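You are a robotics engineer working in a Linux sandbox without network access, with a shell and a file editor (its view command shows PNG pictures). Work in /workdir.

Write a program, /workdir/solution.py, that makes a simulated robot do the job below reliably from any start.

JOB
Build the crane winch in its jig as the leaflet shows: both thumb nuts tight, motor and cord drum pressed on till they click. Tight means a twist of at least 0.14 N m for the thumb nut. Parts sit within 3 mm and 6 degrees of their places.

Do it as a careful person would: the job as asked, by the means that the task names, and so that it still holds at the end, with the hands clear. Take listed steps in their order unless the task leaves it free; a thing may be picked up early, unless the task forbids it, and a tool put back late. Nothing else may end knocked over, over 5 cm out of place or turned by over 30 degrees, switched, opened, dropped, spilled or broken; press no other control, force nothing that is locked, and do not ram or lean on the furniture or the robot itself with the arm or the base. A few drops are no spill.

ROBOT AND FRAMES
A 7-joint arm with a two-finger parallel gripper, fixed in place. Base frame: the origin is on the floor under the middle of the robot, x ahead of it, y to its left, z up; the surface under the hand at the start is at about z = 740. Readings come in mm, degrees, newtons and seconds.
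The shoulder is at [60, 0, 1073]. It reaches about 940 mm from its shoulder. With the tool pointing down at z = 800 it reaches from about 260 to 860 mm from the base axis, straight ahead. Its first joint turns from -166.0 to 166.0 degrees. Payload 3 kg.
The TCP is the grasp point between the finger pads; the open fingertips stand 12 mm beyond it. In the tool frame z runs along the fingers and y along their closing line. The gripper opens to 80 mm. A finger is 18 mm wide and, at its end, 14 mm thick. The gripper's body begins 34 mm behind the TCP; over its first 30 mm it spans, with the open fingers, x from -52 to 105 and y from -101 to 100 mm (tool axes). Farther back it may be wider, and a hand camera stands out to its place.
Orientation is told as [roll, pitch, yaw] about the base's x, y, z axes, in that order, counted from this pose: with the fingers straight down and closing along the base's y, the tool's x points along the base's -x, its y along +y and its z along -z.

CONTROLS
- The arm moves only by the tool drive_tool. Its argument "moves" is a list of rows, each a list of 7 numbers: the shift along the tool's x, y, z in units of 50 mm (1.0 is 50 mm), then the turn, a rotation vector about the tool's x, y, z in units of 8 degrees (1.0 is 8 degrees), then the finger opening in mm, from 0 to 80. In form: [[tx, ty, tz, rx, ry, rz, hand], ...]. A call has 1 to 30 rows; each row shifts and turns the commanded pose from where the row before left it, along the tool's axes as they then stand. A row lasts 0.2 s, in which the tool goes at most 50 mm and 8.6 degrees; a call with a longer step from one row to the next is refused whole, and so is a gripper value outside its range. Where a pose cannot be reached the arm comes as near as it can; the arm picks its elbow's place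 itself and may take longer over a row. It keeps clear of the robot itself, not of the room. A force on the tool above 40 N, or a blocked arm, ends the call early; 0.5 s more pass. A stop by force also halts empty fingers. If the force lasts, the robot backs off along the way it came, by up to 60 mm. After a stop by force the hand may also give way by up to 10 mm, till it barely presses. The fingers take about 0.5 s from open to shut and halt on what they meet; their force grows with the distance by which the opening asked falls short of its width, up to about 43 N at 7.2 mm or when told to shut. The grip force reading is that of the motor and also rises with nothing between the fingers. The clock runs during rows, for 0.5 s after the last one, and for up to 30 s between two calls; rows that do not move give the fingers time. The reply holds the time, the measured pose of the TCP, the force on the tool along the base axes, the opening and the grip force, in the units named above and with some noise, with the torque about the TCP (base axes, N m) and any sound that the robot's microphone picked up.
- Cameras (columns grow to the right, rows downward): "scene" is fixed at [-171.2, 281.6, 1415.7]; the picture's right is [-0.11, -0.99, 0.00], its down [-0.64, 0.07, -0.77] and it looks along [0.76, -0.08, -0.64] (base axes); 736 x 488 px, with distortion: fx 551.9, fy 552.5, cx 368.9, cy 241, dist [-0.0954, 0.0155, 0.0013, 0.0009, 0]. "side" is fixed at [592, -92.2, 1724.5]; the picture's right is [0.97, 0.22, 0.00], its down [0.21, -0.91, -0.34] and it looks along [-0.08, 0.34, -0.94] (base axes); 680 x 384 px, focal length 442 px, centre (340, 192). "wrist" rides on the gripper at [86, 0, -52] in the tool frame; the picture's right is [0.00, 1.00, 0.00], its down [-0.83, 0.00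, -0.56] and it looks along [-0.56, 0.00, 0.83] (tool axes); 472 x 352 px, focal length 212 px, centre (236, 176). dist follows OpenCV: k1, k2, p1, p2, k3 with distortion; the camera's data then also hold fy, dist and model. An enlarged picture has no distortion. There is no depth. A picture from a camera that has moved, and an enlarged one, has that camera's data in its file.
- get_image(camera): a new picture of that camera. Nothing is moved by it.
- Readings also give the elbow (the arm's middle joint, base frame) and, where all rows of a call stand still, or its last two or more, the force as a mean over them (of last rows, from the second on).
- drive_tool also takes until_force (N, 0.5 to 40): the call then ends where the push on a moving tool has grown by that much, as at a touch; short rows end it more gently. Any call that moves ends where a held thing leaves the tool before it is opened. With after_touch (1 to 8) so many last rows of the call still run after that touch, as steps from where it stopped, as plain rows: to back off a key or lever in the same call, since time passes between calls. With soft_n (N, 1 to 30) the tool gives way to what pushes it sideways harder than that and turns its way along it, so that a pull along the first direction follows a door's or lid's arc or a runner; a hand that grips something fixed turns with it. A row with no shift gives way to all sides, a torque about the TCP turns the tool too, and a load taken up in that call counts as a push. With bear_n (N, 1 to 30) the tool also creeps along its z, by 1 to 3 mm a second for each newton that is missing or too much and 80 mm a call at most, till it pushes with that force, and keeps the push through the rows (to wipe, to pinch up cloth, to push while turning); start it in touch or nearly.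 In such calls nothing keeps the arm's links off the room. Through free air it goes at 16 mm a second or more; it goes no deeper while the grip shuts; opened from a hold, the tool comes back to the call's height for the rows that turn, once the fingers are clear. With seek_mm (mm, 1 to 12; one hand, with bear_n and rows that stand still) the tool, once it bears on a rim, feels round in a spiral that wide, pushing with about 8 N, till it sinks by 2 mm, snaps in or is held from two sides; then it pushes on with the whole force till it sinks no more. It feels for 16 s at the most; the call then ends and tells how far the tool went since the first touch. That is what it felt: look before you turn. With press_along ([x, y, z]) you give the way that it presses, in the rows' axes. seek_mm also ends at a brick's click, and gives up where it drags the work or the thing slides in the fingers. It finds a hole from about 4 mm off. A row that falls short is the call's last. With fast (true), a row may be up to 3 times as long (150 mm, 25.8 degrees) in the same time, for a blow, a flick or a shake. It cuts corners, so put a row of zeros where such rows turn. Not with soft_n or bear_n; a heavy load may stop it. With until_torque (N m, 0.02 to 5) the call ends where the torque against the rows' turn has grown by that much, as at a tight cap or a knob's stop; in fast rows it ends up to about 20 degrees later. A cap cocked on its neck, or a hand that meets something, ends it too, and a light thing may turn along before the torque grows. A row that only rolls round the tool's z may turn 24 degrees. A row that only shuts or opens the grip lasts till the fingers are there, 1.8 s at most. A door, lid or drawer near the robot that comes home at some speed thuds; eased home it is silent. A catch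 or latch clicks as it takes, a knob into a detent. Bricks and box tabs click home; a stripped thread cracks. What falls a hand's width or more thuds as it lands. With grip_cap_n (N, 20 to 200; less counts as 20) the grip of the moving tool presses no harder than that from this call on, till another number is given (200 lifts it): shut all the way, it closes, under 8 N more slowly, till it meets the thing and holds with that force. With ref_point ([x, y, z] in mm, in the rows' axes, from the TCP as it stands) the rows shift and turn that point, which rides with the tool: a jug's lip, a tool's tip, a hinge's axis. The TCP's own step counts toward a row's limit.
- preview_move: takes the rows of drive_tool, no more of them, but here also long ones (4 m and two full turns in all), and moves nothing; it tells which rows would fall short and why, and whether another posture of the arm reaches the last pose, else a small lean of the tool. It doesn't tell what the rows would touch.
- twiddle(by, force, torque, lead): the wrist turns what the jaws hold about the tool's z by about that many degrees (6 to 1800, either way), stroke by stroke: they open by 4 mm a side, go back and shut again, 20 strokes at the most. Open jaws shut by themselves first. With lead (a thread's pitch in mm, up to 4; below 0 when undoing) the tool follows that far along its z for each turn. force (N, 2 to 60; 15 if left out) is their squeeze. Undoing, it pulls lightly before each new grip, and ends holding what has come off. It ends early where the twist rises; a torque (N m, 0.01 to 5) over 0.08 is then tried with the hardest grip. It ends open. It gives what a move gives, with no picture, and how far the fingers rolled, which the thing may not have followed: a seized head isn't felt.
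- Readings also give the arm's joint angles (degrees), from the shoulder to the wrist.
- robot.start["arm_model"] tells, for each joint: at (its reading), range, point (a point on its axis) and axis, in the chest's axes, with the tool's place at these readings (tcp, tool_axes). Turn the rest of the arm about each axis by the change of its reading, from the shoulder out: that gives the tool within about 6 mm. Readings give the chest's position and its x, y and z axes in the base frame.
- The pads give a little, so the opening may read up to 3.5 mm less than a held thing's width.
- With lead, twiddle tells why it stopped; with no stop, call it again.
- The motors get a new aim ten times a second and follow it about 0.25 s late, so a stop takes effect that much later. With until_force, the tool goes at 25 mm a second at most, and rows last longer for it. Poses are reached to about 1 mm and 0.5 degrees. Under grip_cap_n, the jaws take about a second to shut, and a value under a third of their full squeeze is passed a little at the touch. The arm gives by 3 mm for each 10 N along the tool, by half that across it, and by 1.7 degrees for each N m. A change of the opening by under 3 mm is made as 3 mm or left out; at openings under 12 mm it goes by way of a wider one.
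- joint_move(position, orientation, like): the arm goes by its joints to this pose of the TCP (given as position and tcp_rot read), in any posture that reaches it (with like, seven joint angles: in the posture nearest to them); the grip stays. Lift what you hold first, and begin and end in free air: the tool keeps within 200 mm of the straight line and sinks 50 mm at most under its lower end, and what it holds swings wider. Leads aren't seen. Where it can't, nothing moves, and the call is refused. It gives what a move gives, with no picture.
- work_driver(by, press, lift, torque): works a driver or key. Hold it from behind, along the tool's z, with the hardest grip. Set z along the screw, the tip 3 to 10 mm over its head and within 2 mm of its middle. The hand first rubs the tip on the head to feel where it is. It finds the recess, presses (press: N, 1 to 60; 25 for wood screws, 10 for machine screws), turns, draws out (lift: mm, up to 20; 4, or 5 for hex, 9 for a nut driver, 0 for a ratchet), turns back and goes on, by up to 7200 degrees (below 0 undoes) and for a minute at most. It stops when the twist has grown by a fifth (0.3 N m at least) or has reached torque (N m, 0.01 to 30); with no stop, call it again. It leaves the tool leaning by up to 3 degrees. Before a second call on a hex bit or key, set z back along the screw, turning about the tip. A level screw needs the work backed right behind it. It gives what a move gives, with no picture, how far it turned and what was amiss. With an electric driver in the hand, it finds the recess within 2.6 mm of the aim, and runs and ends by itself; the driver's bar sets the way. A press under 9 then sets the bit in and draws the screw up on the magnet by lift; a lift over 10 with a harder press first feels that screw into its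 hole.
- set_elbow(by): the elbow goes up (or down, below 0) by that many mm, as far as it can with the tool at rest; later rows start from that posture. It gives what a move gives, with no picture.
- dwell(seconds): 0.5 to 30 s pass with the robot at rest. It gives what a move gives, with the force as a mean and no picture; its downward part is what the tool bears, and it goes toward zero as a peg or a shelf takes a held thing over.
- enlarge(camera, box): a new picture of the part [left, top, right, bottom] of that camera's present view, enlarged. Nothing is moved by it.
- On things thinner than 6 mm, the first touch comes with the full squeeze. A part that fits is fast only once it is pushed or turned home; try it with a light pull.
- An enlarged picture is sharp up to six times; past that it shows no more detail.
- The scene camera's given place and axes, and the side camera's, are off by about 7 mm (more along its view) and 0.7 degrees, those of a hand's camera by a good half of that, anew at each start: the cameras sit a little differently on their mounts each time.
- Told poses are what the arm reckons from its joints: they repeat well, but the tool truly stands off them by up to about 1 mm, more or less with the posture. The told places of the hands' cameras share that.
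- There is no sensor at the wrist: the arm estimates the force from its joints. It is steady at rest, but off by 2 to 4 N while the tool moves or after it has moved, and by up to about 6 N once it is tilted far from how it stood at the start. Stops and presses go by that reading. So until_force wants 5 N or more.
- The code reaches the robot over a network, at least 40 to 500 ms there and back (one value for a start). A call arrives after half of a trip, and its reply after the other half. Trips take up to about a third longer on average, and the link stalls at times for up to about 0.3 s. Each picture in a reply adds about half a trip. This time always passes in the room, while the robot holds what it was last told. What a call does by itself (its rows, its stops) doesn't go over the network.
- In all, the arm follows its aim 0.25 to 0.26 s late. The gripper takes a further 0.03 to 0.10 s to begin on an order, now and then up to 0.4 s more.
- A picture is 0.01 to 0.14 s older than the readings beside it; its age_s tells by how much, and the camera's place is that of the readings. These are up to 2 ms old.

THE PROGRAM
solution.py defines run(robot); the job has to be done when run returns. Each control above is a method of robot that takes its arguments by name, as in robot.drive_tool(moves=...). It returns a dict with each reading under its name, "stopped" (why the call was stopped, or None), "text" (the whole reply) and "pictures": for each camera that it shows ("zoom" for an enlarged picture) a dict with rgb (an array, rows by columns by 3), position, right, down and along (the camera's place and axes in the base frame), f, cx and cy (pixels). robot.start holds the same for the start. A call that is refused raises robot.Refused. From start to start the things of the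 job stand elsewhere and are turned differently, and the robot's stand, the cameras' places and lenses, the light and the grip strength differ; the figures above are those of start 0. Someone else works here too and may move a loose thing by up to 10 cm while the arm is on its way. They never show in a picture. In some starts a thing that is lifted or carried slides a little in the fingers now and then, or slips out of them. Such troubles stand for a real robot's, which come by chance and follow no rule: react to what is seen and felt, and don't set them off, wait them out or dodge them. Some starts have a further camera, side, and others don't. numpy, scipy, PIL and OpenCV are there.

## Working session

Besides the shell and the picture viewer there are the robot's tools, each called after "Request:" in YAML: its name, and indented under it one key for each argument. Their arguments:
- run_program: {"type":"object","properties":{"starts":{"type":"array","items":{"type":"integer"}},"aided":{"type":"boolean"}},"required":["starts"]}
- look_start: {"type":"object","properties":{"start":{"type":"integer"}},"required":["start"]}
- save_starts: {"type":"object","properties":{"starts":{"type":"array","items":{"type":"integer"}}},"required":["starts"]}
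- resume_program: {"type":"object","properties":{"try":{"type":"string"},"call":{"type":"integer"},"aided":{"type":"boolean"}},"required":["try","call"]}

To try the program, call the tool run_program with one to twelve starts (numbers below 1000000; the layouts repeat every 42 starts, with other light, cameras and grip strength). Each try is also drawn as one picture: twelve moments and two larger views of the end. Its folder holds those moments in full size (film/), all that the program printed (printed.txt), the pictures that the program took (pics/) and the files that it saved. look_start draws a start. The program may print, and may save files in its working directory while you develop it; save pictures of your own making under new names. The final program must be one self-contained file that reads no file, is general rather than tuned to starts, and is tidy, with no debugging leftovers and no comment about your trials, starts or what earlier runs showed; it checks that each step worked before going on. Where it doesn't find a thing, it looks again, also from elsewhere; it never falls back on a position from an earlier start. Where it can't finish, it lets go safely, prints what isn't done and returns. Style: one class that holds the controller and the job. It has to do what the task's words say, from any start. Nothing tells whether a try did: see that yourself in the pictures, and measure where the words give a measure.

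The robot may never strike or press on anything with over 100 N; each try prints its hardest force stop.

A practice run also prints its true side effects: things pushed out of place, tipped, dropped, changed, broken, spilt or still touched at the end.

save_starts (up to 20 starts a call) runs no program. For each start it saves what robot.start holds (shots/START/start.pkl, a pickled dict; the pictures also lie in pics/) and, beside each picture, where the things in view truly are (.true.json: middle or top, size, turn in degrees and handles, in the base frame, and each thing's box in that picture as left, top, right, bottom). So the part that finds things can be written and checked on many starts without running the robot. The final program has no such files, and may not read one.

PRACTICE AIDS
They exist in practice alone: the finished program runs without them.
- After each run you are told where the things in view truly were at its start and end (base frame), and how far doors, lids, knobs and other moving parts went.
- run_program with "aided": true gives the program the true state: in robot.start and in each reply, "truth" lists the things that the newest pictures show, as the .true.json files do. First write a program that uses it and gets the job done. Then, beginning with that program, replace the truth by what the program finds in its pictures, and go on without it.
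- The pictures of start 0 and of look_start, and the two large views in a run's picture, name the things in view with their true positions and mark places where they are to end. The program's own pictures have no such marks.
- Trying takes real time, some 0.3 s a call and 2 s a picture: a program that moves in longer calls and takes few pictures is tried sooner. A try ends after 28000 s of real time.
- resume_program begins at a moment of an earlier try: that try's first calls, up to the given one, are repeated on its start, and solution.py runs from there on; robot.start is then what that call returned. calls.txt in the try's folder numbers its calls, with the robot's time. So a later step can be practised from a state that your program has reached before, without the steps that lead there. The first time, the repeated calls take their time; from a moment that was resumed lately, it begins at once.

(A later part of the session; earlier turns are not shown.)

```bash
cd /workdir && cat src/c_arm.py src/d_vision.py
```

```text
class WinchBuilder:
    def __init__(self, robot):
        self.robot = robot
        self.random = np.random.default_rng(0)
        self.mount_error = np.eye(4)
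        self.floor = frame(z=TABLE)
        self.leaflet = np.zeros((0, 3))
        self.pose = {}
        self.on_tray = list(TRAY_SLOTS)
        self.built = []
        self.astray = set()
        self.held = None
        self.taken = self.in_hand = np.eye(4)
        self.opening = 80.0
        self.grip_width = 0.0
        self.clicked = False
        self.read(robot.start)
        self.aim = self.hand

    # ------------------------------------------------------------------ the arm

    def read(self, reply):
        self.hand = frame(*reply["position"])
        self.hand[:3, :3] = Rotation.from_euler("xyz", reply["tcp_rot"], degrees=True).as_matrix()
        self.width = reply["width"]
        self.joints = reply["joint angles"]
        self.clicked |= any(sound in str(reply.get("heard")) for sound in ("click", "snap"))
        return reply

    @staticmethod
    def azimuth(hand):
        return np.degrees(np.arctan2(hand[1, 3] - SHOULDER[1], hand[0, 3] - SHOULDER[0]))

    def wrist(self, hand):
        """The last joint's angle from the middle of its range."""
        return wrap(self.azimuth(hand) - yaw_of(hand) + 45)

    def strain(self, hand):
        """The cost of a pose for the arm: small where it is easy, infinite where it is out of reach."""
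        flange = apply(hand, (0, 0, 207)) - SHOULDER
        out = flange - hand[:3, 2] * (flange @ hand[:3, 2])
        stretch, turn = norm(flange - 88 * out / norm(out)), abs(self.wrist(hand))
        if stretch > 710 or turn > 142 or np.hypot(*flange[:2]) < 215:
            return np.inf
        return (max(stretch - 675, 215 - stretch, 0) / 15) ** 2 + (max(turn - 110, 0) / 20) ** 2

    def line(self, start, goal, step):
        """Poses from start to goal, turning the way that keeps the wrist within its range."""
        turn = wrap(self.azimuth(goal) - self.azimuth(start)) - self.wrist(goal) + self.wrist(start)
        first, last = (untwist(frame(yaw=-yaw_of(start) - t) @ p)[3:] for t, p in ((0, start), (turn, goal)))
        shift = goal[:3, 3] - start[:3, 3]
        count = int(max(1, np.ceil(norm(shift) / step), np.ceil((abs(turn) + norm(last - first)) / 8)))
        return [frame(*(start[:3, 3] + k * shift), yaw_of(start) + k * turn)
                @ twist([0, 0, 0, *(first + k * (last - first))]) for k in np.arange(1, count + 1) / count]

    def row(self, motion):
        return [*map(float, motion * TOOL_AXES / (50, 50, 50, 8, 8, 8)), float(self.opening)]

    def run_rows(self, rows, goal, **options):
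        """Runs rows that lead to the goal. Tells whether they got through without a stop."""
        stopped = any(self.read(self.robot.drive_tool(moves=rows[k:k + 30], **options))["stopped"]
                      for k in range(0, len(rows), 30))
        miss = untwist(inv(goal) @ self.hand)
        self.aim = self.hand if stopped or norm(miss[:3]) > 2 or norm(miss[3:]) > 1 else goal
        if self.held and not self.holds():
            raise RuntimeError(f"the {self.held} slipped out of the fingers")
        return not stopped

    def drive(self, *goals, step=40.0, rest=2, **options):
        """Goes through the goals in straight lines. Tells whether it got through without a stop."""
        poses = [self.aim]
        for goal in goals:
            poses += self.line(poses[-1], goal, step)
        poses += poses[-1:] * rest
        return self.run_rows([self.row(untwist(inv(a) @ b)) for a, b in zip(poses, poses[1:])], poses[-1], **options)

    def touch(self, *goals, force=6.0, step=1.5):
        """Goes slowly through the goals. Tells whether it met something."""
        return not self.drive(*goals, step=step, rest=1, until_force=force)

    def settle(self, target, offset, within):
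        """Brings a point of the hand over the target; a short hop frees the joints from their friction."""
        for _ in range(2):
            miss = (target - apply(self.hand, offset))[:2]
            if norm(miss) < within:
                return
            goal = frame(*miss) @ self.aim
            self.drive(raised(goal, 4), goal, step=2)

    def set_fingers(self, opening):
        self.opening = float(np.clip(opening, 0, 80))
        self.drive(rest=3)

    def unwind(self):
        """Where the elbow has swung aside, takes the empty hand high up and puts the arm in its easy posture."""
        if abs(self.joints[2]) < 50:
            return
        heading, height = float(self.azimuth(self.floor)), TABLE + 360
        self.drive(raised(self.aim, height - self.aim[2, 3]))
        place = apply(frame(*SHOULDER[:2], height, heading), (450, 0, 0))
        with suppress(self.robot.Refused):
            self.read(self.robot.joint_move(position=place.tolist(), orientation=[0.0, 0.0, heading + 45],
                                            like=[heading, -20.0, 0.0, 135.0, 0.0, 60.0, -45.0]))
        self.aim = self.hand

    # ------------------------------------------------------------------ keeping clear of things

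    def points_of(self, name):
        return apply(self.pose[name], CLOUDS[name])

    def near(self, point):
        return [name for name in self.pose if norm(self.points_of(name) - point, axis=1).min() < 70]

    def scenery(self, names, but=(), shapes=SHAPES):
        return [(shapes[name], self.pose[name]) for name in names if name not in but and name != self.held]

    def obstacles(self, *but):
        names = [name for name in self.pose if name != self.held and name not in but]
        return np.vstack([self.leaflet, *map(self.points_of, names)])

    def clearance(self, hand, opening, points):
        """The gap between the hand and the points, or between its body and the table."""
        near = points[norm(points[:, :2] - hand[:2, 3], axis=1) < 170 + 5 * tilt_of(hand)]
        return min(distance(PALM + fingers(opening), apply(inv(hand), near)),
                   apply(hand, CORNERS)[:, 2].min() - self.floor[2, 3])

    def blocked(self, hand, opening, name):
        """Tells whether the fingertips, on their way down to this pose, meet the table or anything but the part."""
        tips = apply(hand, list(product((-9, 0, 9), [s * (opening / 2 + t) for s in (-1, 1) for t in (0, 14)], [-12])))
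        way = np.vstack([tips + (0, 0, height) for height in np.arange(1.2, 40, 2.5)])
        return way[:, 2].min() < self.floor[2, 3] or any(
            distance(shape, apply(inv(pose), way)) < 0 for shape, pose in self.scenery(self.near(hand[:3, 3]), [name]))

    def travel(self, goal):
        """Goes up, across and down, no higher than it takes to pass over everything."""
        points = self.obstacles()
        opening = self.width if self.held else max(self.width, self.opening)

        def clear(hand):
            load = distance(SHAPES[self.held], apply(inv(hand @ self.in_hand), points)) if self.held else np.inf
            return min(self.clearance(hand, opening, points), load) > 9

        height = max(self.aim[2, 3], goal[2, 3])
        route = [raised(self.aim, height - self.aim[2, 3]), raised(goal, height - goal[2, 3])]
        for _ in range(20):
            if all(map(clear, self.line(*route, 15))):
                break
            route = [raised(pose, 10) for pose in route]
        ends = [self.aim, *route, goal]
        goals = [b for a, b in zip(ends, ends[1:]) if norm(a - b) > 1e-6]
        arrived = self.drive(*goals, step=25 if self.held else 40)
        if arrived and self.aim is self.hand:
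            arrived = self.drive(goal, step=20)
        return arrived and norm(goal[:3, 3] - self.hand[:3, 3]) < 10

    # ------------------------------------------------------------------ pictures

    def picture(self, points=None):
        """A wrist picture, enlarged about these points where some are given."""
        low, size = np.zeros(2), VIEW * 1.0
        if points is not None:
            seen = apply(inv(self.hand @ MOUNT @ self.mount_error), points)
            uv = np.clip(VIEW / 2 + FOCUS * seen[:, :2] / np.maximum(seen[:, 2:], 10), 0, VIEW)
            size = VIEW * np.clip(((np.ptp(uv, axis=0) + 30) / VIEW).max(), 1 / 5, 1)
            low = np.clip((uv.min(0) + uv.max(0) - size) / 2, 0, VIEW - size)
        reply = self.robot.enlarge(camera="wrist", box=[float(v) for v in (*low, *(low + size))])
        return self.develop(reply["pictures"]["zoom"])

    def develop(self, shot):
        camera = np.eye(4)
        camera[:3, :3] = Rotation.from_matrix(np.c_[shot["right"], shot["down"], shot["along"]]).as_matrix()
        camera[:3, 3] = shot["position"]
        image = cv2.GaussianBlur(shot["rgb"].astype(np.float32), (0, 0), 0.8)
        return Picture(camera, shot["f"], np.array([shot["cx"], shot["cy"]]) - 0.5, image, self.hand, self.width)

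    def project(self, picture, points):
        seen = apply(inv(picture.camera @ self.mount_error), points)
        return picture.centre + picture.f * seen[:, :2] / np.maximum(seen[:, 2:], 1)

    # ------------------------------------------------------------------ spotting things by colour

    def labels(self, picture, blanked=()):
        """For each pixel the number of the nearest colour; 255 on the fingers and on blanked things."""
        log = np.log(picture.image + 4)
        tint = np.dstack([log[..., 0] - log[..., 1], log[..., 2] - log[..., 1], log.mean(2)])
        mat = np.array([*MAT_TINT, 0])
        for reach in (0.14, 0.08):
            near = norm(tint[..., :2] - mat[:2], axis=2) < reach
            if near.sum() > 500:
                mat = np.median(tint[near], axis=0)
        gaps = [(((tint - mat - colour) * (1, 1, 0.2)) ** 2).sum(2) for colour in COLOURS.values()]
        labels = np.argmin(gaps, axis=0).astype(np.uint8)
        blanks = [self.points_of(name) for name in blanked]
        if picture.width is not None:
            blanks += [apply(picture.hand, outline([box], 5)[0]) for box in fingers(picture.width, 4)]
        for points in blanks:
            hull = cv2.convexHull(np.clip(self.project(picture, points), -1e4, 1e4).astype(np.int32))
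            cv2.fillConvexPoly(labels, hull, 255)
            cv2.polylines(labels, [hull], True, 255, 3)
        return labels

    def chart(self, picture, labels, plane, cell=2.0, cells=500):
        """The labels as they lie in a plane, in a square of cells about the plane's origin."""
        ticks = (np.arange(cells) - cells / 2) * cell
        grid = np.stack([*np.meshgrid(ticks, ticks), np.zeros((cells, cells))], -1).reshape(-1, 3)
        uv = np.clip(self.project(picture, apply(plane, grid)), -10, 1e4).astype(np.float32)
        return cv2.remap(labels, uv.reshape(cells, cells, 2), None, cv2.INTER_NEAREST, borderValue=255)

    @staticmethod
    def mat_in(chart):
        """The largest patch of the mat's colour."""
        patches = cv2.morphologyEx((chart == 0).astype(np.uint8), cv2.MORPH_OPEN, np.ones((3, 3)))
        count, numbers, stats, _ = cv2.connectedComponentsWithStats(patches, connectivity=4)
        return numbers == 1 + stats[1:, cv2.CC_STAT_AREA].argmax() if count > 1 else patches > 0

    def spots(self, name, picture, blanked=()):
        """Places where a patch of the thing's colour and size lies on the mat, as (score, pose)."""
        length, breadth, height = LOOKS[name]
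        chart = self.chart(picture, self.labels(picture, blanked), raised(self.floor, height))
        match = np.float32(chart == list(COLOURS).index(PAINT.get(name, "grey")))
        inner = match - 0.5 * np.float32(chart == 0)
        outer = np.float32(chart == 0) + 0.6 * np.float32(chart == 255) - match
        gap = 2 + height / 2
        x, y = np.meshgrid(*[2.0 * np.arange(-(length + 30) // 2, (length + 30) // 2 + 1)] * 2)
        yaws = np.arange(0, 180, 4) if length > breadth else [0]
        scores = []
        for yaw in np.radians(yaws):
            u, v = x * np.cos(yaw) + y * np.sin(yaw), y * np.cos(yaw) - x * np.sin(yaw)
            out = np.maximum(abs(u) - length, abs(v) - breadth) if length > breadth else np.hypot(x, y) - length
            body, border = np.float32(out < 0), np.float32((out > gap) & (out < gap + 8))
            scores.append(cv2.filter2D(inner, -1, body / body.sum()) + cv2.filter2D(outer, -1, border / border.sum()))
        best, turn, found = np.max(scores, axis=0), np.argmax(scores, axis=0), []
        while len(found) < 4 and best.max() > 1.15:
            row, column = np.unravel_index(best.argmax(), best.shape)
            place = frame(2 * column - len(best), 2 * row - len(best), 0, yaws[turn[row, column]])
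            found.append((float(best.max()), self.floor @ place))
            cv2.circle(best, (int(column), int(row)), int(length * 0.6 + 4), 0, -1)
        return found

    # ------------------------------------------------------------------ measuring things by their edges

    def edges(self, picture, body, others, pivot):
        """The body's visible edge points: pixels, normals, and how they move with the pivot."""
        camera = picture.camera @ self.mount_error
        eye, points, ahead = camera[:3, 3], [], []
        for shape, pose in body:
            step = 5 * norm(pose[:3, 3] - eye) / picture.f
            p, along = outline(shape, step, apply(inv(pose), eye))
            points.append(apply(pose, p))
            ahead.append(apply(pose, p + 0.01 * along))
        points, ahead = np.vstack(points), np.vstack(ahead)
        uv = self.project(picture, points)
        tangent = self.project(picture, ahead) - uv
        seen = apply(inv(camera), points)
        scale = picture.f / np.maximum(seen[:, 2], 1)
        size = np.array(picture.image.shape[1::-1])
        keep = (uv > 4).all(1) & (uv < size - 5).all(1) & (norm(tangent, axis=1) > 0.0025 * scale)
        screens = [(*b, -0.05) for b in body] + [(*o, 0.7) for o in others]
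        for shape, pose, grow in screens + [(fingers(picture.width, 0 if self.held else 1.5), picture.hand, 0.5)]:
            keep[keep] = ~hidden(shape, apply(inv(pose), eye), apply(inv(pose), points[keep]), grow)
        points, uv, tangent, seen, scale = (a[keep] for a in (points, uv, tangent, seen, scale))
        normal = tangent[:, ::-1] * (-1, 1) / norm(tangent, axis=1, keepdims=True)
        flow = scale[:, None, None] * np.dstack([np.tile(np.eye(2), (len(uv), 1, 1)), -seen[:, :2] / seen[:, 2:]])
        local = flow @ camera[:3, :3].T @ pivot[:3, :3]
        slope = np.dstack([local, np.radians(np.cross(apply(inv(pivot), points)[:, None], local))])
        return uv, normal, slope, scale

    @staticmethod
    def edge_maps(image):
        """How clearly each pixel lies on an edge, for eight directions of the edge's normal."""
        gx, gy = (cv2.Sobel(image, -1, *order, scale=1 / 8) for order in ((1, 0), (0, 1)))
        xx, xy, yy = (gx * gx).sum(2), (gx * gy).sum(2), (gy * gy).sum(2)
        maps = []
        for a in np.arange(8) * np.pi / 8:
            power = np.float32(xx * np.cos(a) ** 2 + xy * np.sin(2 * a) + yy * np.sin(a) ** 2)
            maps.append(power / (power + 25) * (power / (xx + yy + 1e-3)) ** 3)
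        return maps

    def hunt(self, picture, uv, normal, slope, spread):
        """The shift within the spread that lays most edge points on edges, by annealed sampling."""
        chosen = self.random.permutation(len(uv))[:350]
        uv, normal, slope = uv[chosen], normal[chosen], slope[chosen] * spread
        way, maps = octant(normal), self.edge_maps(picture.image)
        travel = np.sqrt((slope ** 2).sum(1).mean(0))
        tries = self.random.normal(size=(3000, 6))
        for blur in np.geomspace(max(travel.max() / 6, 1), 1, 5):
            field = np.array([cv2.GaussianBlur(m, (0, 0), blur) for m in maps])
            last = np.array(field.shape)[:0:-1, None] - 1
            at = np.clip(np.rint(uv[..., None] + slope @ tries.T), 0, last).astype(np.int16)
            scores = field[way[:, None], at[:, 1], at[:, 0]].mean(0) * (1 - 0.004 * (tries ** 2).sum(1))
            best = tries[np.argsort(-scores)[:100]]
            jitter = np.minimum(1.2 * blur / np.maximum(travel, 1e-6), 0.7)
            tries = np.vstack([best, np.repeat(best, 14, 0) + jitter * self.random.normal(size=(1400, 6))])
        return best[0] * spread

    @staticmethod
    def nearest_edges(image, uv, normal, reach):
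        """For each point the offset along its normal to the likeliest edge, and that edge's clarity."""
        steps = np.arange(-np.ceil(reach) - 2, np.ceil(reach) + 2.1, 0.5)
        profile = 0
        for aside in (-1.5, 0, 1.5):
            at = (uv + aside * normal[:, ::-1] * (1, -1))[:, None] + steps[:, None] * normal[:, None]
            profile += cv2.remap(image, np.float32(at), None, cv2.INTER_CUBIC, borderMode=cv2.BORDER_REPLICATE)
        slope = norm(profile[:, 2:] - profile[:, :-2], axis=2) / 3
        left, middle, right, steps = slope[:, :-2], slope[:, 1:-1], slope[:, 2:], steps[2:-2]
        merit = (middle > left) * (middle >= right) * np.sqrt(middle) * np.exp(-(steps / reach) ** 2)
        at = np.arange(len(uv)), merit.argmax(1)
        offset = steps[at[1]] + 0.25 * (left - right)[at] / np.minimum((left - 2 * middle + right)[at], -1e-6)
        return np.where(merit[at] > 0, offset, 0), (merit[at] > 0) * middle[at] ** 2 / (middle[at] ** 2 + 25)

    def fit(self, body, pictures, spread, pivot, others=()):
        """Lays a body, a list of (shape, pose), on its edges in the pictures.

        It may shift along and turn about the pivot's axes by about the spread.
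        Returns the motion and the share of its edges that were found.
        """
        spread = np.maximum(spread, 1e-4)
        shift, motion, support = np.zeros(6), np.eye(4), 0.0
        for reach in (None, 3, 3, 2, 1.5):
            moved = [(shape, motion @ pose) for shape, pose in body]
            views = [(p, *self.edges(p, moved, others, motion @ pivot)) for p in pictures]
            views = [view for view in views if len(view[1]) >= 12]
            if not views:
                return np.eye(4), 0.0
            if reach is None:
                shift = self.hunt(*views[-1][:4], spread)
            else:
                rows = [(np.einsum("ni,nij->nj", normal, slope), min(1, 30 / len(uv)) / (0.09 + (0.12 * scale) ** 2),
                         *self.nearest_edges(p.image, uv, normal, reach)) for p, uv, normal, slope, scale in views]
                slope, trust, offset, clarity = map(np.concatenate, zip(*rows))
                step = np.zeros(6)
                for _ in range(6):
                    agree = clarity / (1 + ((offset - slope @ step) / (0.5 * reach)) ** 2) ** 2
                    weighted = slope.T * trust * agree
                    step = np.linalg.solve(weighted @ slope + np.diag(spread ** -2),
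                                           weighted @ offset - shift / spread ** 2)
                shift = shift + step
                support = float((clarity * (np.abs(offset - slope @ step) < 1)).mean())
            motion = pivot @ twist(shift) @ inv(pivot)
        return motion, support
```

```bash
cd /workdir && cat src/e_survey.py
```

```text
    # ------------------------------------------------------------------ finding things

    def overview(self, x, y=-215, yaw=90):
        """A wide picture from high over the near side of the mat."""
        view = self.floor @ frame(x, y, 270, yaw) @ lean(8)
        while self.strain(view) > 1 and y < -100:
            y += 20
            view = self.floor @ frame(x, y, 270, yaw) @ lean(8)
        self.travel(view)
        return self.picture()

    def find_jig(self):
        """Finds the mat in the scene picture, then the jig on it; the jig gives the floor's frame."""
        scene = self.develop(self.robot.start["pictures"]["scene"])._replace(width=None)
        rows, columns = np.nonzero(self.mat_in(self.chart(scene, self.labels(scene), self.floor, 10, 300)))
        middle = frame(10 * columns.mean() - 1500, 10 * rows.mean() - 1500) if len(rows) else frame(600)
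        for aside in (0, 25, -25, 50, -50, 80, -80):
            heading = self.azimuth(middle) + aside
            self.floor = frame(*SHOULDER[:2], TABLE, heading) @ frame(570, yaw=-90)
            picture = self.overview(0, -190)
            for _, pose in self.spots("jig", picture):
                if abs(wrap(yaw_of(pose) - yaw_of(self.floor))) > 90:
                    pose = pose @ frame(yaw=180)
                motion, support = self.fit([(SHAPES["jig"], pose)], [picture], (6, 6, 0, 0, 0, 3), pose)
                if support > 0.5:
                    self.floor = self.pose["jig"] = motion @ pose
                    return
        raise RuntimeError("the jig was not found")

    def find_leaflet(self, pictures):
        """Finds the line at which the leaflet stands on the mat, and notes its leaning face."""
        charts = [self.chart(picture, self.labels(picture), self.floor) for picture in pictures]
        mat = np.any([self.mat_in(chart) for chart in charts], axis=0)
        paper = np.any([chart == list(COLOURS).index("grey") for chart in charts], axis=0) & ~mat
        rows, columns = np.nonzero(mat[:-3] & paper[3:])
        x, y = 2.0 * columns - 500, 2.0 * rows - 497
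        lines = product(np.linspace(-0.4, 0.4, 81), range(70, 290, 2))
        slope, start = max(lines, key=lambda line: (np.abs(y - line[0] * x - line[1]) < 3).sum())
        x = np.arange(-400, 400, 10)
        behind = np.clip((slope * x + start + 520) / 2, 0, 499).astype(int)
        x = x[~cv2.erode(np.uint8(mat), np.ones((5, 9)))[behind, (x + 500) // 2].astype(bool)]
        face = [(a, slope * a + start + z * LEAFLET_SLOPE, z) for a in x for z in range(0, 280, 10)]
        self.leaflet = apply(self.floor, np.reshape(face, (-1, 3)))

    def take_stock(self, pictures):
        """Notes the rough places of the loose things that the pictures show, and returns their names."""
        seen = []
        for name in LOOKS:
            if name in ("jig", self.held, *self.built):
                continue
            blanked = [n for n in self.pose if n in ("jig", "tray", *self.on_tray, *self.built) and name != "tray"]
            spots = sorted((s for p in pictures for s in self.spots(name, p, blanked)), key=lambda s: -s[0])
            if name == NUTS[1] and NUTS[0] in seen:
                spots = [s for s in spots if norm(s[1][:2, 3] - self.pose[NUTS[0]][:2, 3]) > 18]
            if spots and spots[0][0] > 1.4:
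                self.note(name, spots[0][1])
                seen.append(name)
        return seen

    def note(self, name, pose):
        if name == "tray" and abs(wrap(yaw_of(pose) - yaw_of(self.floor))) > 90:
            pose = pose @ frame(yaw=180)
        self.pose[name] = pose
        if name == "tray":
            self.pose.update({part: pose @ TRAY_SLOTS[part] for part in self.on_tray})

    def calibrate(self):
        """Feels the jig's height, then works out from views of it how the camera sits on its mount."""
        self.opening = 20
        self.travel(self.floor @ frame(0, 0, 45, 90))
        self.drive(self.floor @ frame(0, 0, 28, 90), step=6)
        if not self.touch(self.floor @ frame(0, 0, 12, 90), step=1):
            raise RuntimeError("the jig was not felt where it was seen")
        level = self.hand[2, 3] - 22
        self.opening = 80
        self.drive(raised(self.aim, 40), rest=0)
        sights = []
        for yaw, pitch in ((0, 15), (45, 0), (90, 10), (135, 0), (180, 15)):
            self.travel(self.floor @ frame(yaw=yaw) @ frame(10 + 2 * pitch, 0, 115) @ lean(pitch))
            picture = self.picture(self.points_of("jig"))
            motion, support = self.fit([(SHAPES["jig"], self.floor)], [picture], (6, 6, 5, 0.6, 0.6, 1), self.floor)
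            if support > 0.5:
                sights.append((picture.camera, motion @ self.floor))
        if len(sights) < 3:
            raise RuntimeError("the jig could not be measured")
        marks = np.array(list(product((-80, 80), (-80, 80), (10,))))

        def misses(v):
            jig = frame(v[6], v[7], level, v[8])
            gaps = [apply(camera @ twist(v) @ inv(camera) @ seen, marks) - apply(jig, marks) for camera, seen in sights]
            return np.r_[np.ravel(gaps), v[:3] / 10, v[3:6]]

        v = least_squares(misses, np.r_[np.zeros(6), self.floor[:2, 3], yaw_of(self.floor)], loss="soft_l1").x
        self.mount_error = twist(v)
        self.floor = self.pose["jig"] = frame(v[6], v[7], level, v[8])

    def survey(self):
        self.find_jig()
        pictures = [self.overview(x) for x in (-170, 190)]
        self.find_leaflet(pictures)
        self.calibrate()
        self.find_leaflet(pictures)
        self.take_stock(pictures)

    def search(self, name):
        """Looks for a thing by its colour, first about its noted place. Tells whether it was seen."""
        wanted = "tray" if name in self.on_tray else name
        views = [(-170, -215), (190, -215), (0, -215), (-280, -120), (280, -120), (0, -330)]
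        if wanted in self.pose:
            views.insert(0, apply(inv(self.floor), self.pose[wanted][:3, 3])[:2] - (0, 110))
        self.opening = 80
        return any(wanted in self.take_stock([self.overview(x, min(y, -100))]) for x, y in views)

    # ------------------------------------------------------------------ finding a part in any attitude

    def look_at(self, points, pitch, shunned=()):
        """A picture of the points, with about that pitch and with a yaw well away from the shunned ones."""
        self.unwind()
        options = []
        for yaw, leaning in product(range(0, 360, 20), (0, 15, 30, 40)):
            hand = frame(*points.mean(0), yaw) @ lean(leaning) @ frame(*-apply(MOUNT, (0, 0, 250)))
            alike = sum(max(100 - abs(wrap(yaw - other)), 0) / 10 for other in shunned)
            options.append((abs(leaning - pitch) / 8 + alike, hand, 80))
        cost, *choice = self.cheapest(options, 25)
        if cost < 100:
            self.opening = 80
            self.travel(choice[0])
        return self.picture(points)

    @staticmethod
    def shrunk(picture, point, grain):
        """The picture with so many pixels to the mm at that point; teeth and ribs melt into plain rims."""
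        k = min(grain * norm(picture.camera[:3, 3] - point) / picture.f, 1)
        image = cv2.resize(cv2.GaussianBlur(picture.image, (0, 0), 0.7 / k), None, fx=k, fy=k)
        return picture._replace(f=picture.f * k, centre=(picture.centre + 0.5) * k - 0.5, image=image)

    def clues(self, name, picture):
        """Maps of what speaks for a lost part: the edges that no known thing explains, and its colour."""
        maps = np.array(self.edge_maps(picture.image))
        uv, normal, _, _ = self.edges(picture, self.scenery(self.pose, shapes=TOOTHLESS), [], np.eye(4))
        for at, along, way in zip(uv, normal[:, ::-1] * (3, -3), octant(normal)):
            for k in (way - 1, way, way + 1):
                cv2.line(maps[k % 8], np.int32(np.rint(at + along)), np.int32(np.rint(at - along)), 0.15, 2)
        colour = np.float32(self.labels(picture) == list(COLOURS).index(PAINT.get(name, "grey")))
        maps = [cv2.GaussianBlur(m, (0, 0), 1.2) - 0.25 for m in maps] + [0.3 * (colour - cv2.blur(colour, (70, 70)))]
        return picture, np.pad(maps, ((0, 0), (200, 200), (200, 200)))

    def match(self, name, views, poses, shifts, others=()):
        """Moves each pose by the shift that suits the clues best. Returns (score, pose), the best first."""
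        found = []
        for pose in poses:
            places = apply(pose, MIDDLES[name]) + np.r_[[np.zeros(3)], shifts]
            sunk = shifts[:, 2] + apply(pose, CLOUDS[name])[:, 2].min() < self.floor[2, 3] - 3
            scores = 0.0075 * pose[2, 2] * (name not in REVERSIBLE) - 1.0 * sunk
            for picture, maps in views:
                uv, normal, _, _ = self.edges(picture, [(TOOTHLESS[name], pose)], others, pose)
                at = self.project(picture, places)
                uv, at = uv - at[0], np.rint(np.clip(at[1:], 0, picture.image.shape[1::-1]) + 200).astype(int)
                pixels, back = np.unique(at @ (1, maps.shape[2]), return_inverse=True)
                probes = np.c_[np.r_[octant(normal), np.full(len(uv), 8)], np.rint(np.r_[uv, 0.7 * uv][:, ::-1])]
                probes = (probes @ maps.strides // maps.itemsize).astype(int)
                scores += maps.take(pixels[:, None] + probes, mode="clip").sum(1)[back] / (len(uv) + 15) / len(views)
            found.append((scores.max(), frame(*shifts[scores.argmax()]) @ pose))
        twins = [self.pose[other] for other in self.pose if SHAPES[other] == SHAPES[name]]
        return sorted((f for f in found if all(norm((f[1] - twin)[:3] @ (*MIDDLES[name], 1)) > 8 for twin in twins)),
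                      key=lambda f: -f[0]) or [(-1.0, poses[0])]

    def recognise(self, name, pictures, point, reach, height):
        """Tries a part in all attitudes in a block about the point; where it has a height, refines the best."""
        grain, centred = 0.75 if name in PLATES else 1.5, frame(*-MIDDLES[name])
        views = [self.clues(name, self.shrunk(picture, point, grain)) for picture in pictures]
        found = self.match(name, views, [frame(*point) @ attitude @ centred for attitude in attitudes(name)],
                           grid(reach, height, 2 / grain))
        others = self.scenery(self.near(point), shapes=TOOTHLESS)
        for count, tries, angle in ((20, 0, 0), (8, 12, 4), (4, 12, 2)) if height else ():
            turns = [np.zeros(3), *self.random.normal(0, angle * grain, (tries, 3))]
            poses = [pose @ inv(centred) @ twist([0, 0, 0, *turn]) @ centred
                     for _, pose in found[:count] for turn in turns]
            found = self.match(name, views, poses, grid(4 - angle / 2, 6 - angle, 1 / grain), others)
        return found

    def dot_seen(self, picture, motor):
        """Above zero where the motor's red dot is seen in its place, below zero where it is missing there."""
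        dot = apply(motor, [MOTOR_DOT])
        ray = picture.camera[:3, 3] - dot[0]
        dot_colour, bare_colour = (np.log(cv2.getRectSubPix(picture.image, (5, 5), tuple(uv)).mean((0, 1)) + 4)
                                   for uv in self.project(picture, np.r_[dot, dot - 8 * motor[:3, 2]]))
        return max(-motor[:3, 1] @ ray / norm(ray) - 0.15, 0) * ((dot_colour - bare_colour) @ (1, -1, 0) - 0.25)

    def inspect(self, name, point, again=2):
        """Views a spot from three sides, anew if the part lies aside. Returns how clearly it is seen, and its pose."""
        size, points = np.ptp(CLOUDS[name], axis=0).max(), self.obstacles()
        around = points[norm(points[:, :2] - point[:2], axis=1) < 35, 2]
        height = min(around.max(initial=self.floor[2, 3]) - self.floor[2, 3] + min(size, 40), 84) / 2
        point = np.r_[point[:2], self.floor[2, 3] + height]
        pictures, yaws = [], []
        for _ in range(3):
            pictures.append(self.look_at(point + grid(1, 1, 1) * (size / 2 + 10, size / 2 + 10, height), 0, yaws))
            yaws.append(yaw_of(self.hand))
        score, pose = self.recognise(name, pictures, point, 16, height)[0]
        pictures, turn = [self.shrunk(picture, point, 2.2) for picture in pictures], 90 / size
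        motion, support = self.fit([(TOOTHLESS[name], pose)], pictures, (0.7, 0.7, 0.7, turn, turn, turn),
                                   pose @ frame(*MIDDLES[name]), self.scenery(self.near(point)))
        score, pose = score + support / 2, motion @ pose
        middle = apply(pose, MIDDLES[name])
        if again and score > 0.4 and norm((middle - point)[:2]) > 12:
            return self.inspect(name, middle, again - 1)
        if name == "motor":
            pose = max(pose, pose @ frame(yaw=180), key=lambda motor: sum(self.dot_seen(p, motor) for p in pictures))
        tilt, heading = tilt_of(pose), frame(yaw=np.degrees(np.arctan2(pose[1, 2], pose[0, 2])))
        spin = frame(yaw=yaw_of(inv(heading @ lean(tilt)) @ pose) * (name in KEYED))
        if name in REVERSIBLE and tilt > 90:
            tilt, heading = 180 - tilt, heading @ frame(yaw=180)
        if abs(wrap(4 * tilt)) / 4 < max(150 / size, 1.5):
            tilt = 90 * round(tilt / 90)
        return score, frame(*middle) @ heading @ lean(tilt) @ spin @ frame(*-MIDDLES[name])

    def comb(self, name):
        """Combs the mat for a part that may lie in any attitude, beginning where it was last."""
        self.astray.add(name)
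        self.on_tray = [part for part in self.on_tray if part != name]
        last = apply(self.pose.pop(name, self.floor), MIDDLES[name])
        cells = [apply(self.floor, (x, y, 15)) for x in range(-325, 326, 130) for y in (-200, -70, 60, 170)]
        cells = [np.r_[last[:2], cells[0][2]], *sorted(cells, key=lambda cell: norm(cell - last))]
        reach = 60 + 0.4 * np.ptp(CLOUDS[name], axis=0).max()
        best, inspected = self.inspect(name, last), [last]
        for count, (pitch, cell) in enumerate(product((30, 15), cells)):
            if best[0] > max(0.54 - 0.02 * count, 0.44) or (best[0] > 0.44 and norm(best[1][:2, 3] - last[:2]) < 5):
                break
            picture = self.look_at(cell + grid(reach, 0, reach), pitch, [yaw_of(self.hand)] * (pitch < 30))
            guesses, allowed = self.recognise(name, [picture], cell, 68, 0), len(inspected) + 2
            for score, pose in guesses[:40]:
                point = apply(pose, MIDDLES[name])
                fresh = all(norm((point - other)[:2]) > 12 for other in inspected)
                clear = norm((self.leaflet - point)[:, :2], axis=1).min(initial=99) > 5
                likely = score > (0.05 if name in PLATES else 0.17) and norm((point - SHOULDER)[:2]) > 200
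                if fresh and clear and likely and best[0] < 0.54 and len(inspected) < allowed:
                    best = max(best, self.inspect(name, point), key=lambda found: found[0])
                    inspected.append(point)
        if best[0] < 0.36:
            raise LookupError(f"the {name} was not found")
        self.pose[name] = best[1]
        if name != "case" and self.entered(name, best[1]):
            self.pose[name] = raised(self.seat(name), best[1][2, 3] - self.seat(name)[2, 3])
```

```bash
cd /workdir && cat src/f_handle.py
```

```text
    # ------------------------------------------------------------------ choosing a grip

    def seat(self, name):
        return self.pose["jig" if name == "case" else "case"] @ SEATS[name][0]

    def cheapest(self, options, comfort, name=None):
        """Of the options (cost, hand, opening, ...) the one that costs least with strain and crowding added."""
        wrist = self.wrist(self.hand)
        options = [(cost + self.strain(hand) + self.strain(raised(hand, 40)) / 2 + abs(self.wrist(hand) - wrist) / 300,
                    hand, *more) for cost, hand, *more in options]
        best, points = (np.inf,), self.obstacles(name)
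        for cost, hand, opening, *more in sorted(options, key=lambda option: option[0]):
            if cost >= best[0]:
                break
            gap = self.clearance(hand, opening, points)
            cost += (max(comfort - gap, 0) / 4) ** 2 + 100 * max(1.5 - gap, 0)
            if cost < best[0] and not self.blocked(hand, opening, name):
                best = (cost, hand, opening, *more)
        return best

    def choose_seating(self, name, in_hand, width):
        """The cost and the part's pose for the best way to seat a part that is held so."""
        seat, options = self.seat(name), []
        if tilt_of(in_hand) < (70 if name in SLENDER else 42):
            for yaw in (0,) if name in KEYED else ANY_YAW:
                pose = seat if name in KEYED else seat @ frame(yaw=yaw + yaw_of(in_hand))
                options.append((0.5 * np.cos(np.radians(yaw)) ** 2, pose @ inv(in_hand), width + 6, pose))
        best = self.cheapest(options, 5, name)
        return best[0], best[-1]

    @staticmethod
    def righting(name, in_hand):
        """The pitched hand that stands a held part on a table at the origin, as upright as there is room for."""
        load = apply(in_hand, CLOUDS[name])
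        for pitch in np.linspace(np.clip(np.degrees(np.arctan2(-in_hand[0, 2], in_hand[2, 2])), -45, 66), 0, 30):
            lowest = apply(lean(pitch), np.r_[load, [(-9, 0, -12), (9, 0, -12)]])[:, 2].min()
            if apply(lean(pitch), CORNERS)[:, 2].min() > lowest + 3:
                break
        return frame(*-apply(lean(pitch), load).mean(0)[:2], -lowest) @ lean(pitch)

    def upright_grips(self, name):
        """Grips for a part that stands upright, as (cost, the part's pose, the hand's pose, width)."""
        for grip in GRIPS[name]:
            for yaw, pitch in product(grip.yaws, (0, 10, -10, 20, 30, 40)):
                hold = frame(grip.x, 0, grip.z + 9 * abs(np.sin(np.radians(pitch))), yaw) @ lean(pitch) @ frame(z=12)
                cost = grip.cost + 1.5 * bool(pitch) + (pitch / 20) ** 2
                yield cost, self.pose[name], self.pose[name] @ hold, grip.width

    @staticmethod
    def reaching(depth, pitch):
        """The pitched hand whose pads take the origin and reach so far below it."""
        slope = np.sin(np.radians(pitch))
        return frame(z=9 * abs(slope) * (1 - abs(slope)) - depth) @ lean(pitch) @ frame(-9 * slope, 0, 12)

    def tumbled_grips(self, name):
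        """The same as upright_grips, for a part in any attitude."""
        ends = [self.pose[name]] + [self.pose[name] @ frame(*2 * MIDDLES[name]) @ lean(180)] * (name in REVERSIBLE)
        for pose, grip in product(ends, TUMBLED_GRIPS[name]):
            for point in (pose @ frame(grip.x, 0, grip.z, yaw) for yaw in grip.yaws):
                slant, roll = np.degrees(np.arctan2(point[2, 0], point[2, 2])), abs(point[2, 1])
                pitches = {*PITCH_RANGE, -12, 0, 15, 30, np.clip(-slant, *PITCH_RANGE)} if roll < 0.35 else ()
                for pitch, depth in product(pitches, (12, 8, 5.5, 2.7)):
                    hand = point @ lean(slant) @ self.reaching(depth, pitch)
                    if not self.blocked(hand, grip.width + 5, name):
                        cost = 16 + grip.cost - depth / 2 + 20 * roll + (pitch / 30) ** 2 + ((pitch + slant) / 40) ** 2
                        yield cost, pose, hand, grip.width

    def choose_grip(self, name):
        """The hand's pose, its opening and the width held, for the best grip on a resting part."""
        kinds = [(self.upright_grips, 0, (16, 9))] * int(tilt_of(self.pose[name]) < 1)
        for grips, lift, plays in kinds + [(self.tumbled_grips, 2.5, (12, 5))]:
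            options, seatings = [], {}
            for cost, pose, hand, width in grips(name):
                in_hand = inv(hand) @ pose
                if distance(PALM, apply(in_hand, CLOUDS[name])) < 3:
                    continue
                key = (width, *np.round(in_hand[:3, 0 if name in KEYED else 2:], 1).ravel())
                if key not in seatings:
                    via_table = 60 + tilt_of(self.righting(name, in_hand) @ in_hand) / 2 if lift else np.inf
                    seatings[key] = min(self.choose_seating(name, in_hand, width)[0], via_table)
                options += [(cost + seatings[key] + extra, raised(hand, lift), width + play, width, hand, pose)
                            for extra, play in enumerate(plays)]
            cost, *choice = self.cheapest(options, 10, name)
            if cost < (250 if lift else 100):
                _, opening, width, hand, self.pose[name] = choice
                return hand, opening, width
        self.fish_out(name)
        raise RuntimeError(f"the {name} lies where it cannot be gripped well")

    def fish_out(self, name):
        """Takes hold of a part however it comes, so that it can be set down in the open."""
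        middle, options = apply(self.pose[name], MIDDLES[name]), []
        for yaw, pitch, aside, depth in product(ANY_YAW, (*PITCH_RANGE, 0, 25), (-5, 0, 5), (7, 3, 1)):
            hand = frame(*middle, yaw) @ frame(aside) @ self.reaching(depth, pitch)
            cloud = apply(inv(hand), self.points_of(name))
            width = np.ptp(cloud[:, 1])
            if width < 70 and distance(PALM, cloud) > 3 and not self.blocked(hand, 0.7 * width, name):
                options.append((width / 4 + abs(aside) - 2 * depth + (pitch / 30) ** 2, raised(hand, 2.5), width + 5))
        cost, *choice = self.cheapest(options, 10, name)
        if cost < 250:
            hand, self.opening = choice
            self.travel(raised(hand, 40))
            self.touch(raised(hand, -2.5), force=8, step=3)
            self.set_fingers(0)
            if self.width > 1.5:
                self.take(name, inv(self.hand) @ self.pose[name])

    # ------------------------------------------------------------------ picking up and putting down

    def locate(self, name, slack):
        """Measures an upright thing that rests within some mm of its noted place."""
        if name in self.on_tray and slack > 2:
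            group, pose = ["tray", *self.on_tray], self.pose["tray"]
            picture = self.picture(self.points_of("tray"))
            motion, support = self.fit(self.scenery(group), [picture], (slack, slack, 0.7, 0, 0, slack / 2), pose)
            if support < 0.3:
                raise RuntimeError("the tray is not where it was")
            self.note("tray", motion @ pose)
        if name in self.on_tray or name in self.astray:
            slack = 1
        pose, fits = self.pose[name], []
        picture = self.picture(self.points_of(name))
        others = self.scenery(["tray", *self.on_tray] if name in self.on_tray else self.built, but=[name])
        for turn in (0, 180) if name in PLATES and slack > 2 else (0,):
            start = pose @ frame(yaw=turn)
            spread = (slack, slack, 0.4 if name in SHAFTS else 1, 0, 0, 2 * slack if name in KEYED else 5)
            motion, support = self.fit([(SHAPES[name], start)], [picture], spread, start, others)
            fits.append((support, motion @ start))
        support, pose = max(fits, key=lambda f: f[0])
        if support > 0.3:
            self.pose[name] = pose
        elif name not in self.astray:
            raise RuntimeError(f"the {name} is not where it was")

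    def approach(self, name):
        """Brings the open hand over a part and measures it there. Returns the hand's pose and the width to hold."""
        for count in range(4):
            grasp, self.opening, width = self.choose_grip(name)
            above = raised(grasp, self.points_of(name)[:, 2].max() + 40 - grasp[2, 3])
            if count and (np.abs(untwist(inv(above) @ self.hand)) < 12).all():
                break
            self.travel(above)
            if tilt_of(self.pose[name]) > 1:
                break
            self.locate(name, 5)
        return grasp, width

    def pick(self, name):
        """Closes the fingers on a part where it rests."""
        grasp, width = self.approach(name)
        hold = inv(self.pose[name]) @ grasp
        self.drive(raised(grasp, 20), step=15, rest=0)
        self.touch(grasp, force=10, step=5)
        if self.hand[2, 3] > grasp[2, 3] + 2.5:
            raise RuntimeError(f"the fingers met something beside the {name}")
        if tilt_of(self.pose[name]) < 1:
            self.locate(name, 1)
        self.settle((self.pose[name] @ hold)[:3, 3], np.zeros(3), 0.9)
        self.set_fingers(0)
        if not max(width - 4, 1.5) < self.width < width + 4:
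            raise RuntimeError(f"the fingers missed the {name}")
        centring = frame(y=-(inv(self.hand) @ self.pose[name] @ hold)[1, 3])
        self.take(name, centring @ inv(self.hand) @ self.pose[name])

    def take(self, name, in_hand):
        self.held, self.grip_width, self.clicked = name, self.width, False
        self.taken = self.in_hand = in_hand
        self.on_tray = [part for part in self.on_tray if part != name]
        self.astray.add(name)

    def holds(self):
        return self.width > self.grip_width - 2.2

    def check_hold(self, picture):
        """Measures how the part lies in the fingers."""
        best, taken = 0.0, self.taken
        for poor, handicap, sunk, spread in HOLDS:
            if best < poor:
                pose = picture.hand @ taken @ frame(z=-sunk)
                pivot = picture.hand @ taken @ frame(*inv(taken)[:3, 3], -yaw_of(taken))
                motion, support = self.fit([(SHAPES[self.held], pose)], [picture], spread, pivot)
                if support > max(best + handicap, 0.35):
                    best, self.in_hand = support - handicap, inv(picture.hand) @ motion @ pose
                    self.taken = self.in_hand if handicap else taken

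    def withdraw(self):
        """Lets go, and takes the hand up and away."""
        if self.held:
            self.pose[self.held], self.held = self.hand @ self.in_hand, None
        if self.opening == 0:
            self.set_fingers(self.width + 9)
        self.drive(raised(self.aim, 45), step=15)

    def put_down(self):
        """Sets the held part down on a free spot of the mat, as upright as the hand can turn it."""
        points, options = self.obstacles(), []
        room = np.ptp(CLOUDS[self.held], axis=0).max() / 2 + 50
        spots = [apply(self.floor, (x, y, 0)) for x in range(-280, 281, 35) for y in range(-150, 71, 30)]
        spots.sort(key=lambda spot: max(room - norm((points - spot)[:, :2], axis=1).min(), 0)
                   + abs(norm((spot - SHOULDER)[:2]) - 520) / 15 + norm(spot - self.hand[:3, 3]) / 30)
        upright = raised(self.righting(self.held, self.in_hand), 3)
        for (rank, spot), yaw in product(enumerate(spots[:4]), ANY_YAW):
            hand = frame(*spot, yaw) @ upright
            gap = distance(SHAPES[self.held], apply(inv(hand @ self.in_hand), points))
            options.append((rank / 3 + max(30 - gap, 0), hand, self.width + 9))
        cost, *choice = self.cheapest(options, 15)
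        if cost < np.inf:
            self.drive(raised(self.aim, 25), step=8, rest=0)
            self.travel(raised(choice[0], 25))
            self.touch(raised(choice[0], -15), step=2)
```

```bash
cd /workdir && cat src/g_seat.py src/h_job.py src/z_run.py; cat dev/mk.sh dev/x.py dev/quick.py dev/whole.py; ls dev
```

```text
    # ------------------------------------------------------------------ setting in place

    def sight(self, name):
        """Measures both the held part and what takes it."""
        base = [part for part in ("case", "bridge") if part in self.built] or ["jig"]
        mouth = raised(self.seat(name), SEATS[name][1] - 8)[:3, 3]
        wide = self.picture(self.points_of(base[0]))
        near = self.picture(np.vstack([apply(self.hand @ self.in_hand, CLOUDS[name]), mouth]))
        self.check_hold(near)
        held = (SHAPES[name], near.hand @ self.in_hand)
        others = [held, *self.scenery(self.built, but=base)]
        spread = (0.8, 0.8, 0.6, 0.1, 0.1, 0.5)
        motion, support = self.fit(self.scenery(base), [near, wide], spread, self.pose[base[0]], others)
        if support > 0.3:
            for part in self.built or base:
                self.pose[part] = motion @ self.pose[part]
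        return near

    def axle_lean(self, name, picture):
        """How far the top of the shaft that takes this part stands aside of its foot."""
        axle = AXLES[name]
        foot, top = self.seat(axle), (0, 0, SHAPES[axle][-1].z1)
        others = [(SHAPES[name], picture.hand @ self.in_hand), *self.scenery(self.built, but=[axle])]
        motion, support = self.fit([(SHAPES[axle], foot)], [picture], (0.15, 0.15, 0, 1, 1, 0), foot, others)
        return (apply(motion @ foot, top) - apply(foot, top))[:2] * (support > 0.5)

    def gap(self, name):
        """How far the held part is above its seat."""
        return (inv(self.seat(name)) @ self.hand @ self.in_hand)[2, 3]

    def feel_about(self):
        """Presses the held part on what stops it and feels round for the hole."""
        down = [float(v) for v in -self.hand[2, :3] * TOOL_AXES[:3]]
        self.run_rows([self.row(np.zeros(6))] * 3, self.aim, bear_n=9, seek_mm=2.5, press_along=down)
        self.aim = self.hand

    def entered(self, name, pose):
        """Tells whether a part at this pose is in its hole or on its pin."""
        off = inv(self.seat(name)) @ pose
        return (norm(apply(off, MIDDLES[name])[:2] - MIDDLES[name][:2]) < 2.5 and -4 < off[2, 3] < SEATS[name][1] - 1.3
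                and tilt_of(off) < (2 if name in PLATES else 10) and (name not in KEYED or abs(yaw_of(off)) < 6))

    def lower(self, name, aside):
        """Lowers the held part by touch, first where it stands, then toward its seat. Tells whether it went in."""
        _, entry, rest = SEATS[name]
        if self.gap(name) > entry - 4:
            self.touch(raised(self.aim, entry - 5 - self.gap(name)), step=1.2)
        if self.gap(name) > entry - 2.5 and name not in NUTS:
            return False
        home = frame(*-aside, -self.gap(name) - 4) @ self.aim
        for force in (6, 9, 12):
            self.touch(raised(home, self.aim[2, 3] - home[2, 3] - 2), home, force=force, step=2.5)
            if self.gap(name) < rest:
                break
        else:
            self.feel_about()
        # A nut that has begun to take its thread would lift the whole case with it.
        inside = self.gap(name) < (entry - 1.3 if name in NUTS else rest)
        return inside and (name not in PRESSED or self.press_home(name))

    def press_home(self, name):
        """Presses the held part down. Tells whether it has clicked."""
        for force in (15, 22, 30):
            if not self.clicked:
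                self.touch(raised(self.aim, -self.gap(name) - 14), force=force, step=1.5)
        return self.clicked

    def insert(self, name):
        """Takes the held part to its seat; where it catches on a rim, lifts it and tries a little aside."""
        if self.entered(name, self.pose[name]) and self.lower(name, np.zeros(2)):
            return
        self.drive(raised(self.aim, 25), step=5)
        cost, pose = self.choose_seating(name, raised(self.in_hand, -1.5), self.grip_width)
        if cost > 100:
            raise RuntimeError(f"the {name} has to be gripped anew")
        entry, turn = SEATS[name][1], inv(self.seat(name)) @ pose

        def over(height, aside=(0, 0)):
            return frame(*aside, height) @ self.seat(name) @ turn @ inv(self.in_hand)

        if not self.travel(over(entry + (38 if name in AXLES else 12))):
            raise RuntimeError(f"the {name} was held up on its way")
        picture = self.sight(name)
        lean_aside = self.axle_lean(name, picture) if name in AXLES and name != "bridge" else np.zeros(2)
        for peck in PECKS:
            aside = lean_aside + apply(frame(yaw=yaw_of(self.aim)), (*peck, 0))[:2]
            if self.gap(name) < entry + 2:
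                self.drive(raised(self.aim, entry + 6 - self.gap(name)), step=4, rest=0)
            self.drive(over(entry + 2.5, aside), step=6)
            self.sight(name)
            if norm(untwist(inv(over(0)) @ self.aim)[3:]) > 1 or not entry + 1 < self.gap(name) < entry + 5:
                self.drive(over(entry + 7, aside), over(entry + 2.5, aside), step=3)
            self.settle((frame(*aside) @ self.seat(name))[:3, 3], self.in_hand[:3, 3], 0.25)
            if self.lower(name, aside):
                return
        raise RuntimeError(f"the {name} does not go in")

    def check_seat(self, name):
        """Makes sure by a look that a part that was let go sits in its place."""
        pose, seat = self.pose[name], self.seat(name)
        pose[2, 3] = seat[2, 3]
        spread = (0.7, 0.7, 1.5, 0.7, 0.7, 0.7 if name in KEYED else 5)
        picture = self.picture(self.points_of(name))
        motion, support = self.fit([(SHAPES[name], pose)], [picture], spread, pose, self.scenery(self.built))
        pose = motion @ pose
        if support < 0.3 or norm(pose[:3, 3] - seat[:3, 3]) > 3 or tilt_of(pose) > 5:
            raise RuntimeError(f"the {name} is not seen in its place")
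        self.pose[name] = seat if name == "bridge" else pose

    # ------------------------------------------------------------------ the thumb nuts

    def roll(self, angle, step=23):
        """Rows that turn the hand clockwise, seen from above, and then rest."""
        count = int(np.ceil(abs(angle) / step))
        return [self.row(np.array([0, 0, 0, 0, 0, -angle / count]))] * count + [self.row(np.zeros(6))]

    def run_down(self, axis, strokes):
        """Spins a nut down its stud with a light grip on its top, so that the fingers pass over the socket."""
        start = axis @ frame(z=23.5, yaw=self.wrist(axis) + STROKE / 2)
        self.opening = 28
        self.travel(raised(start, 15))
        self.drive(start, step=5)
        self.settle(start[:3, 3], np.zeros(3), 0.6)
        for _ in range(strokes):
            start, rows = self.aim, []
            for self.opening, angle in ((16, STROKE), (28, -STROKE)):
                rows += [self.row(np.zeros(6))] + self.roll(angle)
            if not self.run_rows(rows, start) or self.width < 24:
                return

    def nip_up(self, axis):
        """Turns a nut on with the hardest grip, in short strokes beside the socket. Tells whether it is tight."""
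        start = min((axis @ frame(z=19, yaw=yaw + 15) for yaw in (0, 180)), key=lambda hand: abs(self.wrist(hand)))
        self.drive(raised(start, 4.5), start, step=5)
        stops = 0
        for torque in TWISTS:
            self.drive(start)
            self.set_fingers(0)
            if self.width < 16:
                raise RuntimeError("a thumb nut is not on its stud")
            stops += not self.run_rows(self.roll(30, 5), self.aim @ frame(yaw=-30), until_torque=torque)
            self.set_fingers(28)
            if stops == 2:
                return True
        return False

    def tighten(self, name):
        """Screws down a nut that sits on its stud, till it is tight."""
        axis = self.seat(name)
        axis[:2, 3] = self.pose[name][:2, 3]
        strokes = round((self.pose[name][2, 3] - axis[2, 3]) / PITCH * 360 / STROKE)
        for strokes in (strokes, 3, 3, 6, 6):
            self.run_down(axis, strokes)
            if self.nip_up(axis):
                self.pose[name] = axis
                return self.withdraw()
        raise RuntimeError(f"the {name} does not get tight")

    # ------------------------------------------------------------------ the job

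    def free_hand(self):
        """After a mishap, sets down what the fingers still hold and withdraws."""
        if self.held and self.holds():
            with suppress(RuntimeError):
                self.put_down()
        self.withdraw()

    def mount(self, name):
        """Does one step of the leaflet. After a mishap it looks for the part and goes on from where that is."""
        for mishaps in range(10):
            self.unwind()
            if mishaps or name not in self.pose:
                if name in self.astray or mishaps > 2 or not self.search(name):
                    self.comb(name)
            entered = name in self.astray and self.entered(name, self.pose[name])
            if entered and name not in NUTS and self.pose[name][2, 3] < self.seat(name)[2, 3] + 1.8:
                return
            try:
                if not (entered and name in NUTS):
                    self.pick(name)
                    self.insert(name)
                    self.withdraw()
                if name in NUTS:
                    self.tighten(name)
                return self.check_seat(name)
            except RuntimeError as mishap:
                print(f"Trying again: {mishap}.")
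                self.free_hand()
        raise LookupError(f"no way was found to mount the {name}")

    def build(self):
        try:
            self.survey()
            for name in SEATS:
                self.mount(name)
                self.built.append(name)
            print("The winch is built.")
        except (LookupError, RuntimeError, self.robot.Refused) as trouble:
            print(f"Stopped: {trouble}. Not done: {', '.join(name for name in SEATS if name not in self.built)}.")
        self.free_hand()



def run(robot):
    WinchBuilder(robot).build()
#!/bin/bash
# usage: mk.sh exp.py  -> solution.py = sources + hooks + experiment ; mk.sh final -> sources only
cd /workdir
if [ "$1" = final ]; then cat src/[a-z]_*.py > solution.py; else cat src/[a-y]_*.py dev/hooks.py $1 > solution.py; fi
python -m pyflakes solution.py 2>/dev/null | grep -v 'redefinition\|imported but' ; python -m py_compile solution.py
def run(robot):
    quick_nuts()
    lab_drops(robot, [SHAFTS, ('red gear', 'green gear', 'white gear'), ('case', 'bridge', 'motor', 'motor'), (*NUTS, 'spacer', 'spacer', 'drum', 'drum')])
    make(robot).build()
def run(robot):
    quick_nuts()
    make(robot).build()
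def run(robot):
    make(robot).build()
P1.pkl
P2.pkl
P3.pkl
P4.pkl
base0.py
base1.py
camu.py
col.py
drops.py
ed.py
f1.py
f2.py
f3.py
f4.py
finder.py
fitd.py
geo.py
hooks.py
lg.sh
lv.sh
m1.png
m2.png
mk.sh
models_dev.py
mont.py
off.py
pk.py
qs.py
quick.py
recs.py
rect.py
rv.py
slide.py
sum.sh
t1.py
t2.py
t3.py
t4.py
t5.py
t6.py
tr.py
whole.py
x.py
```

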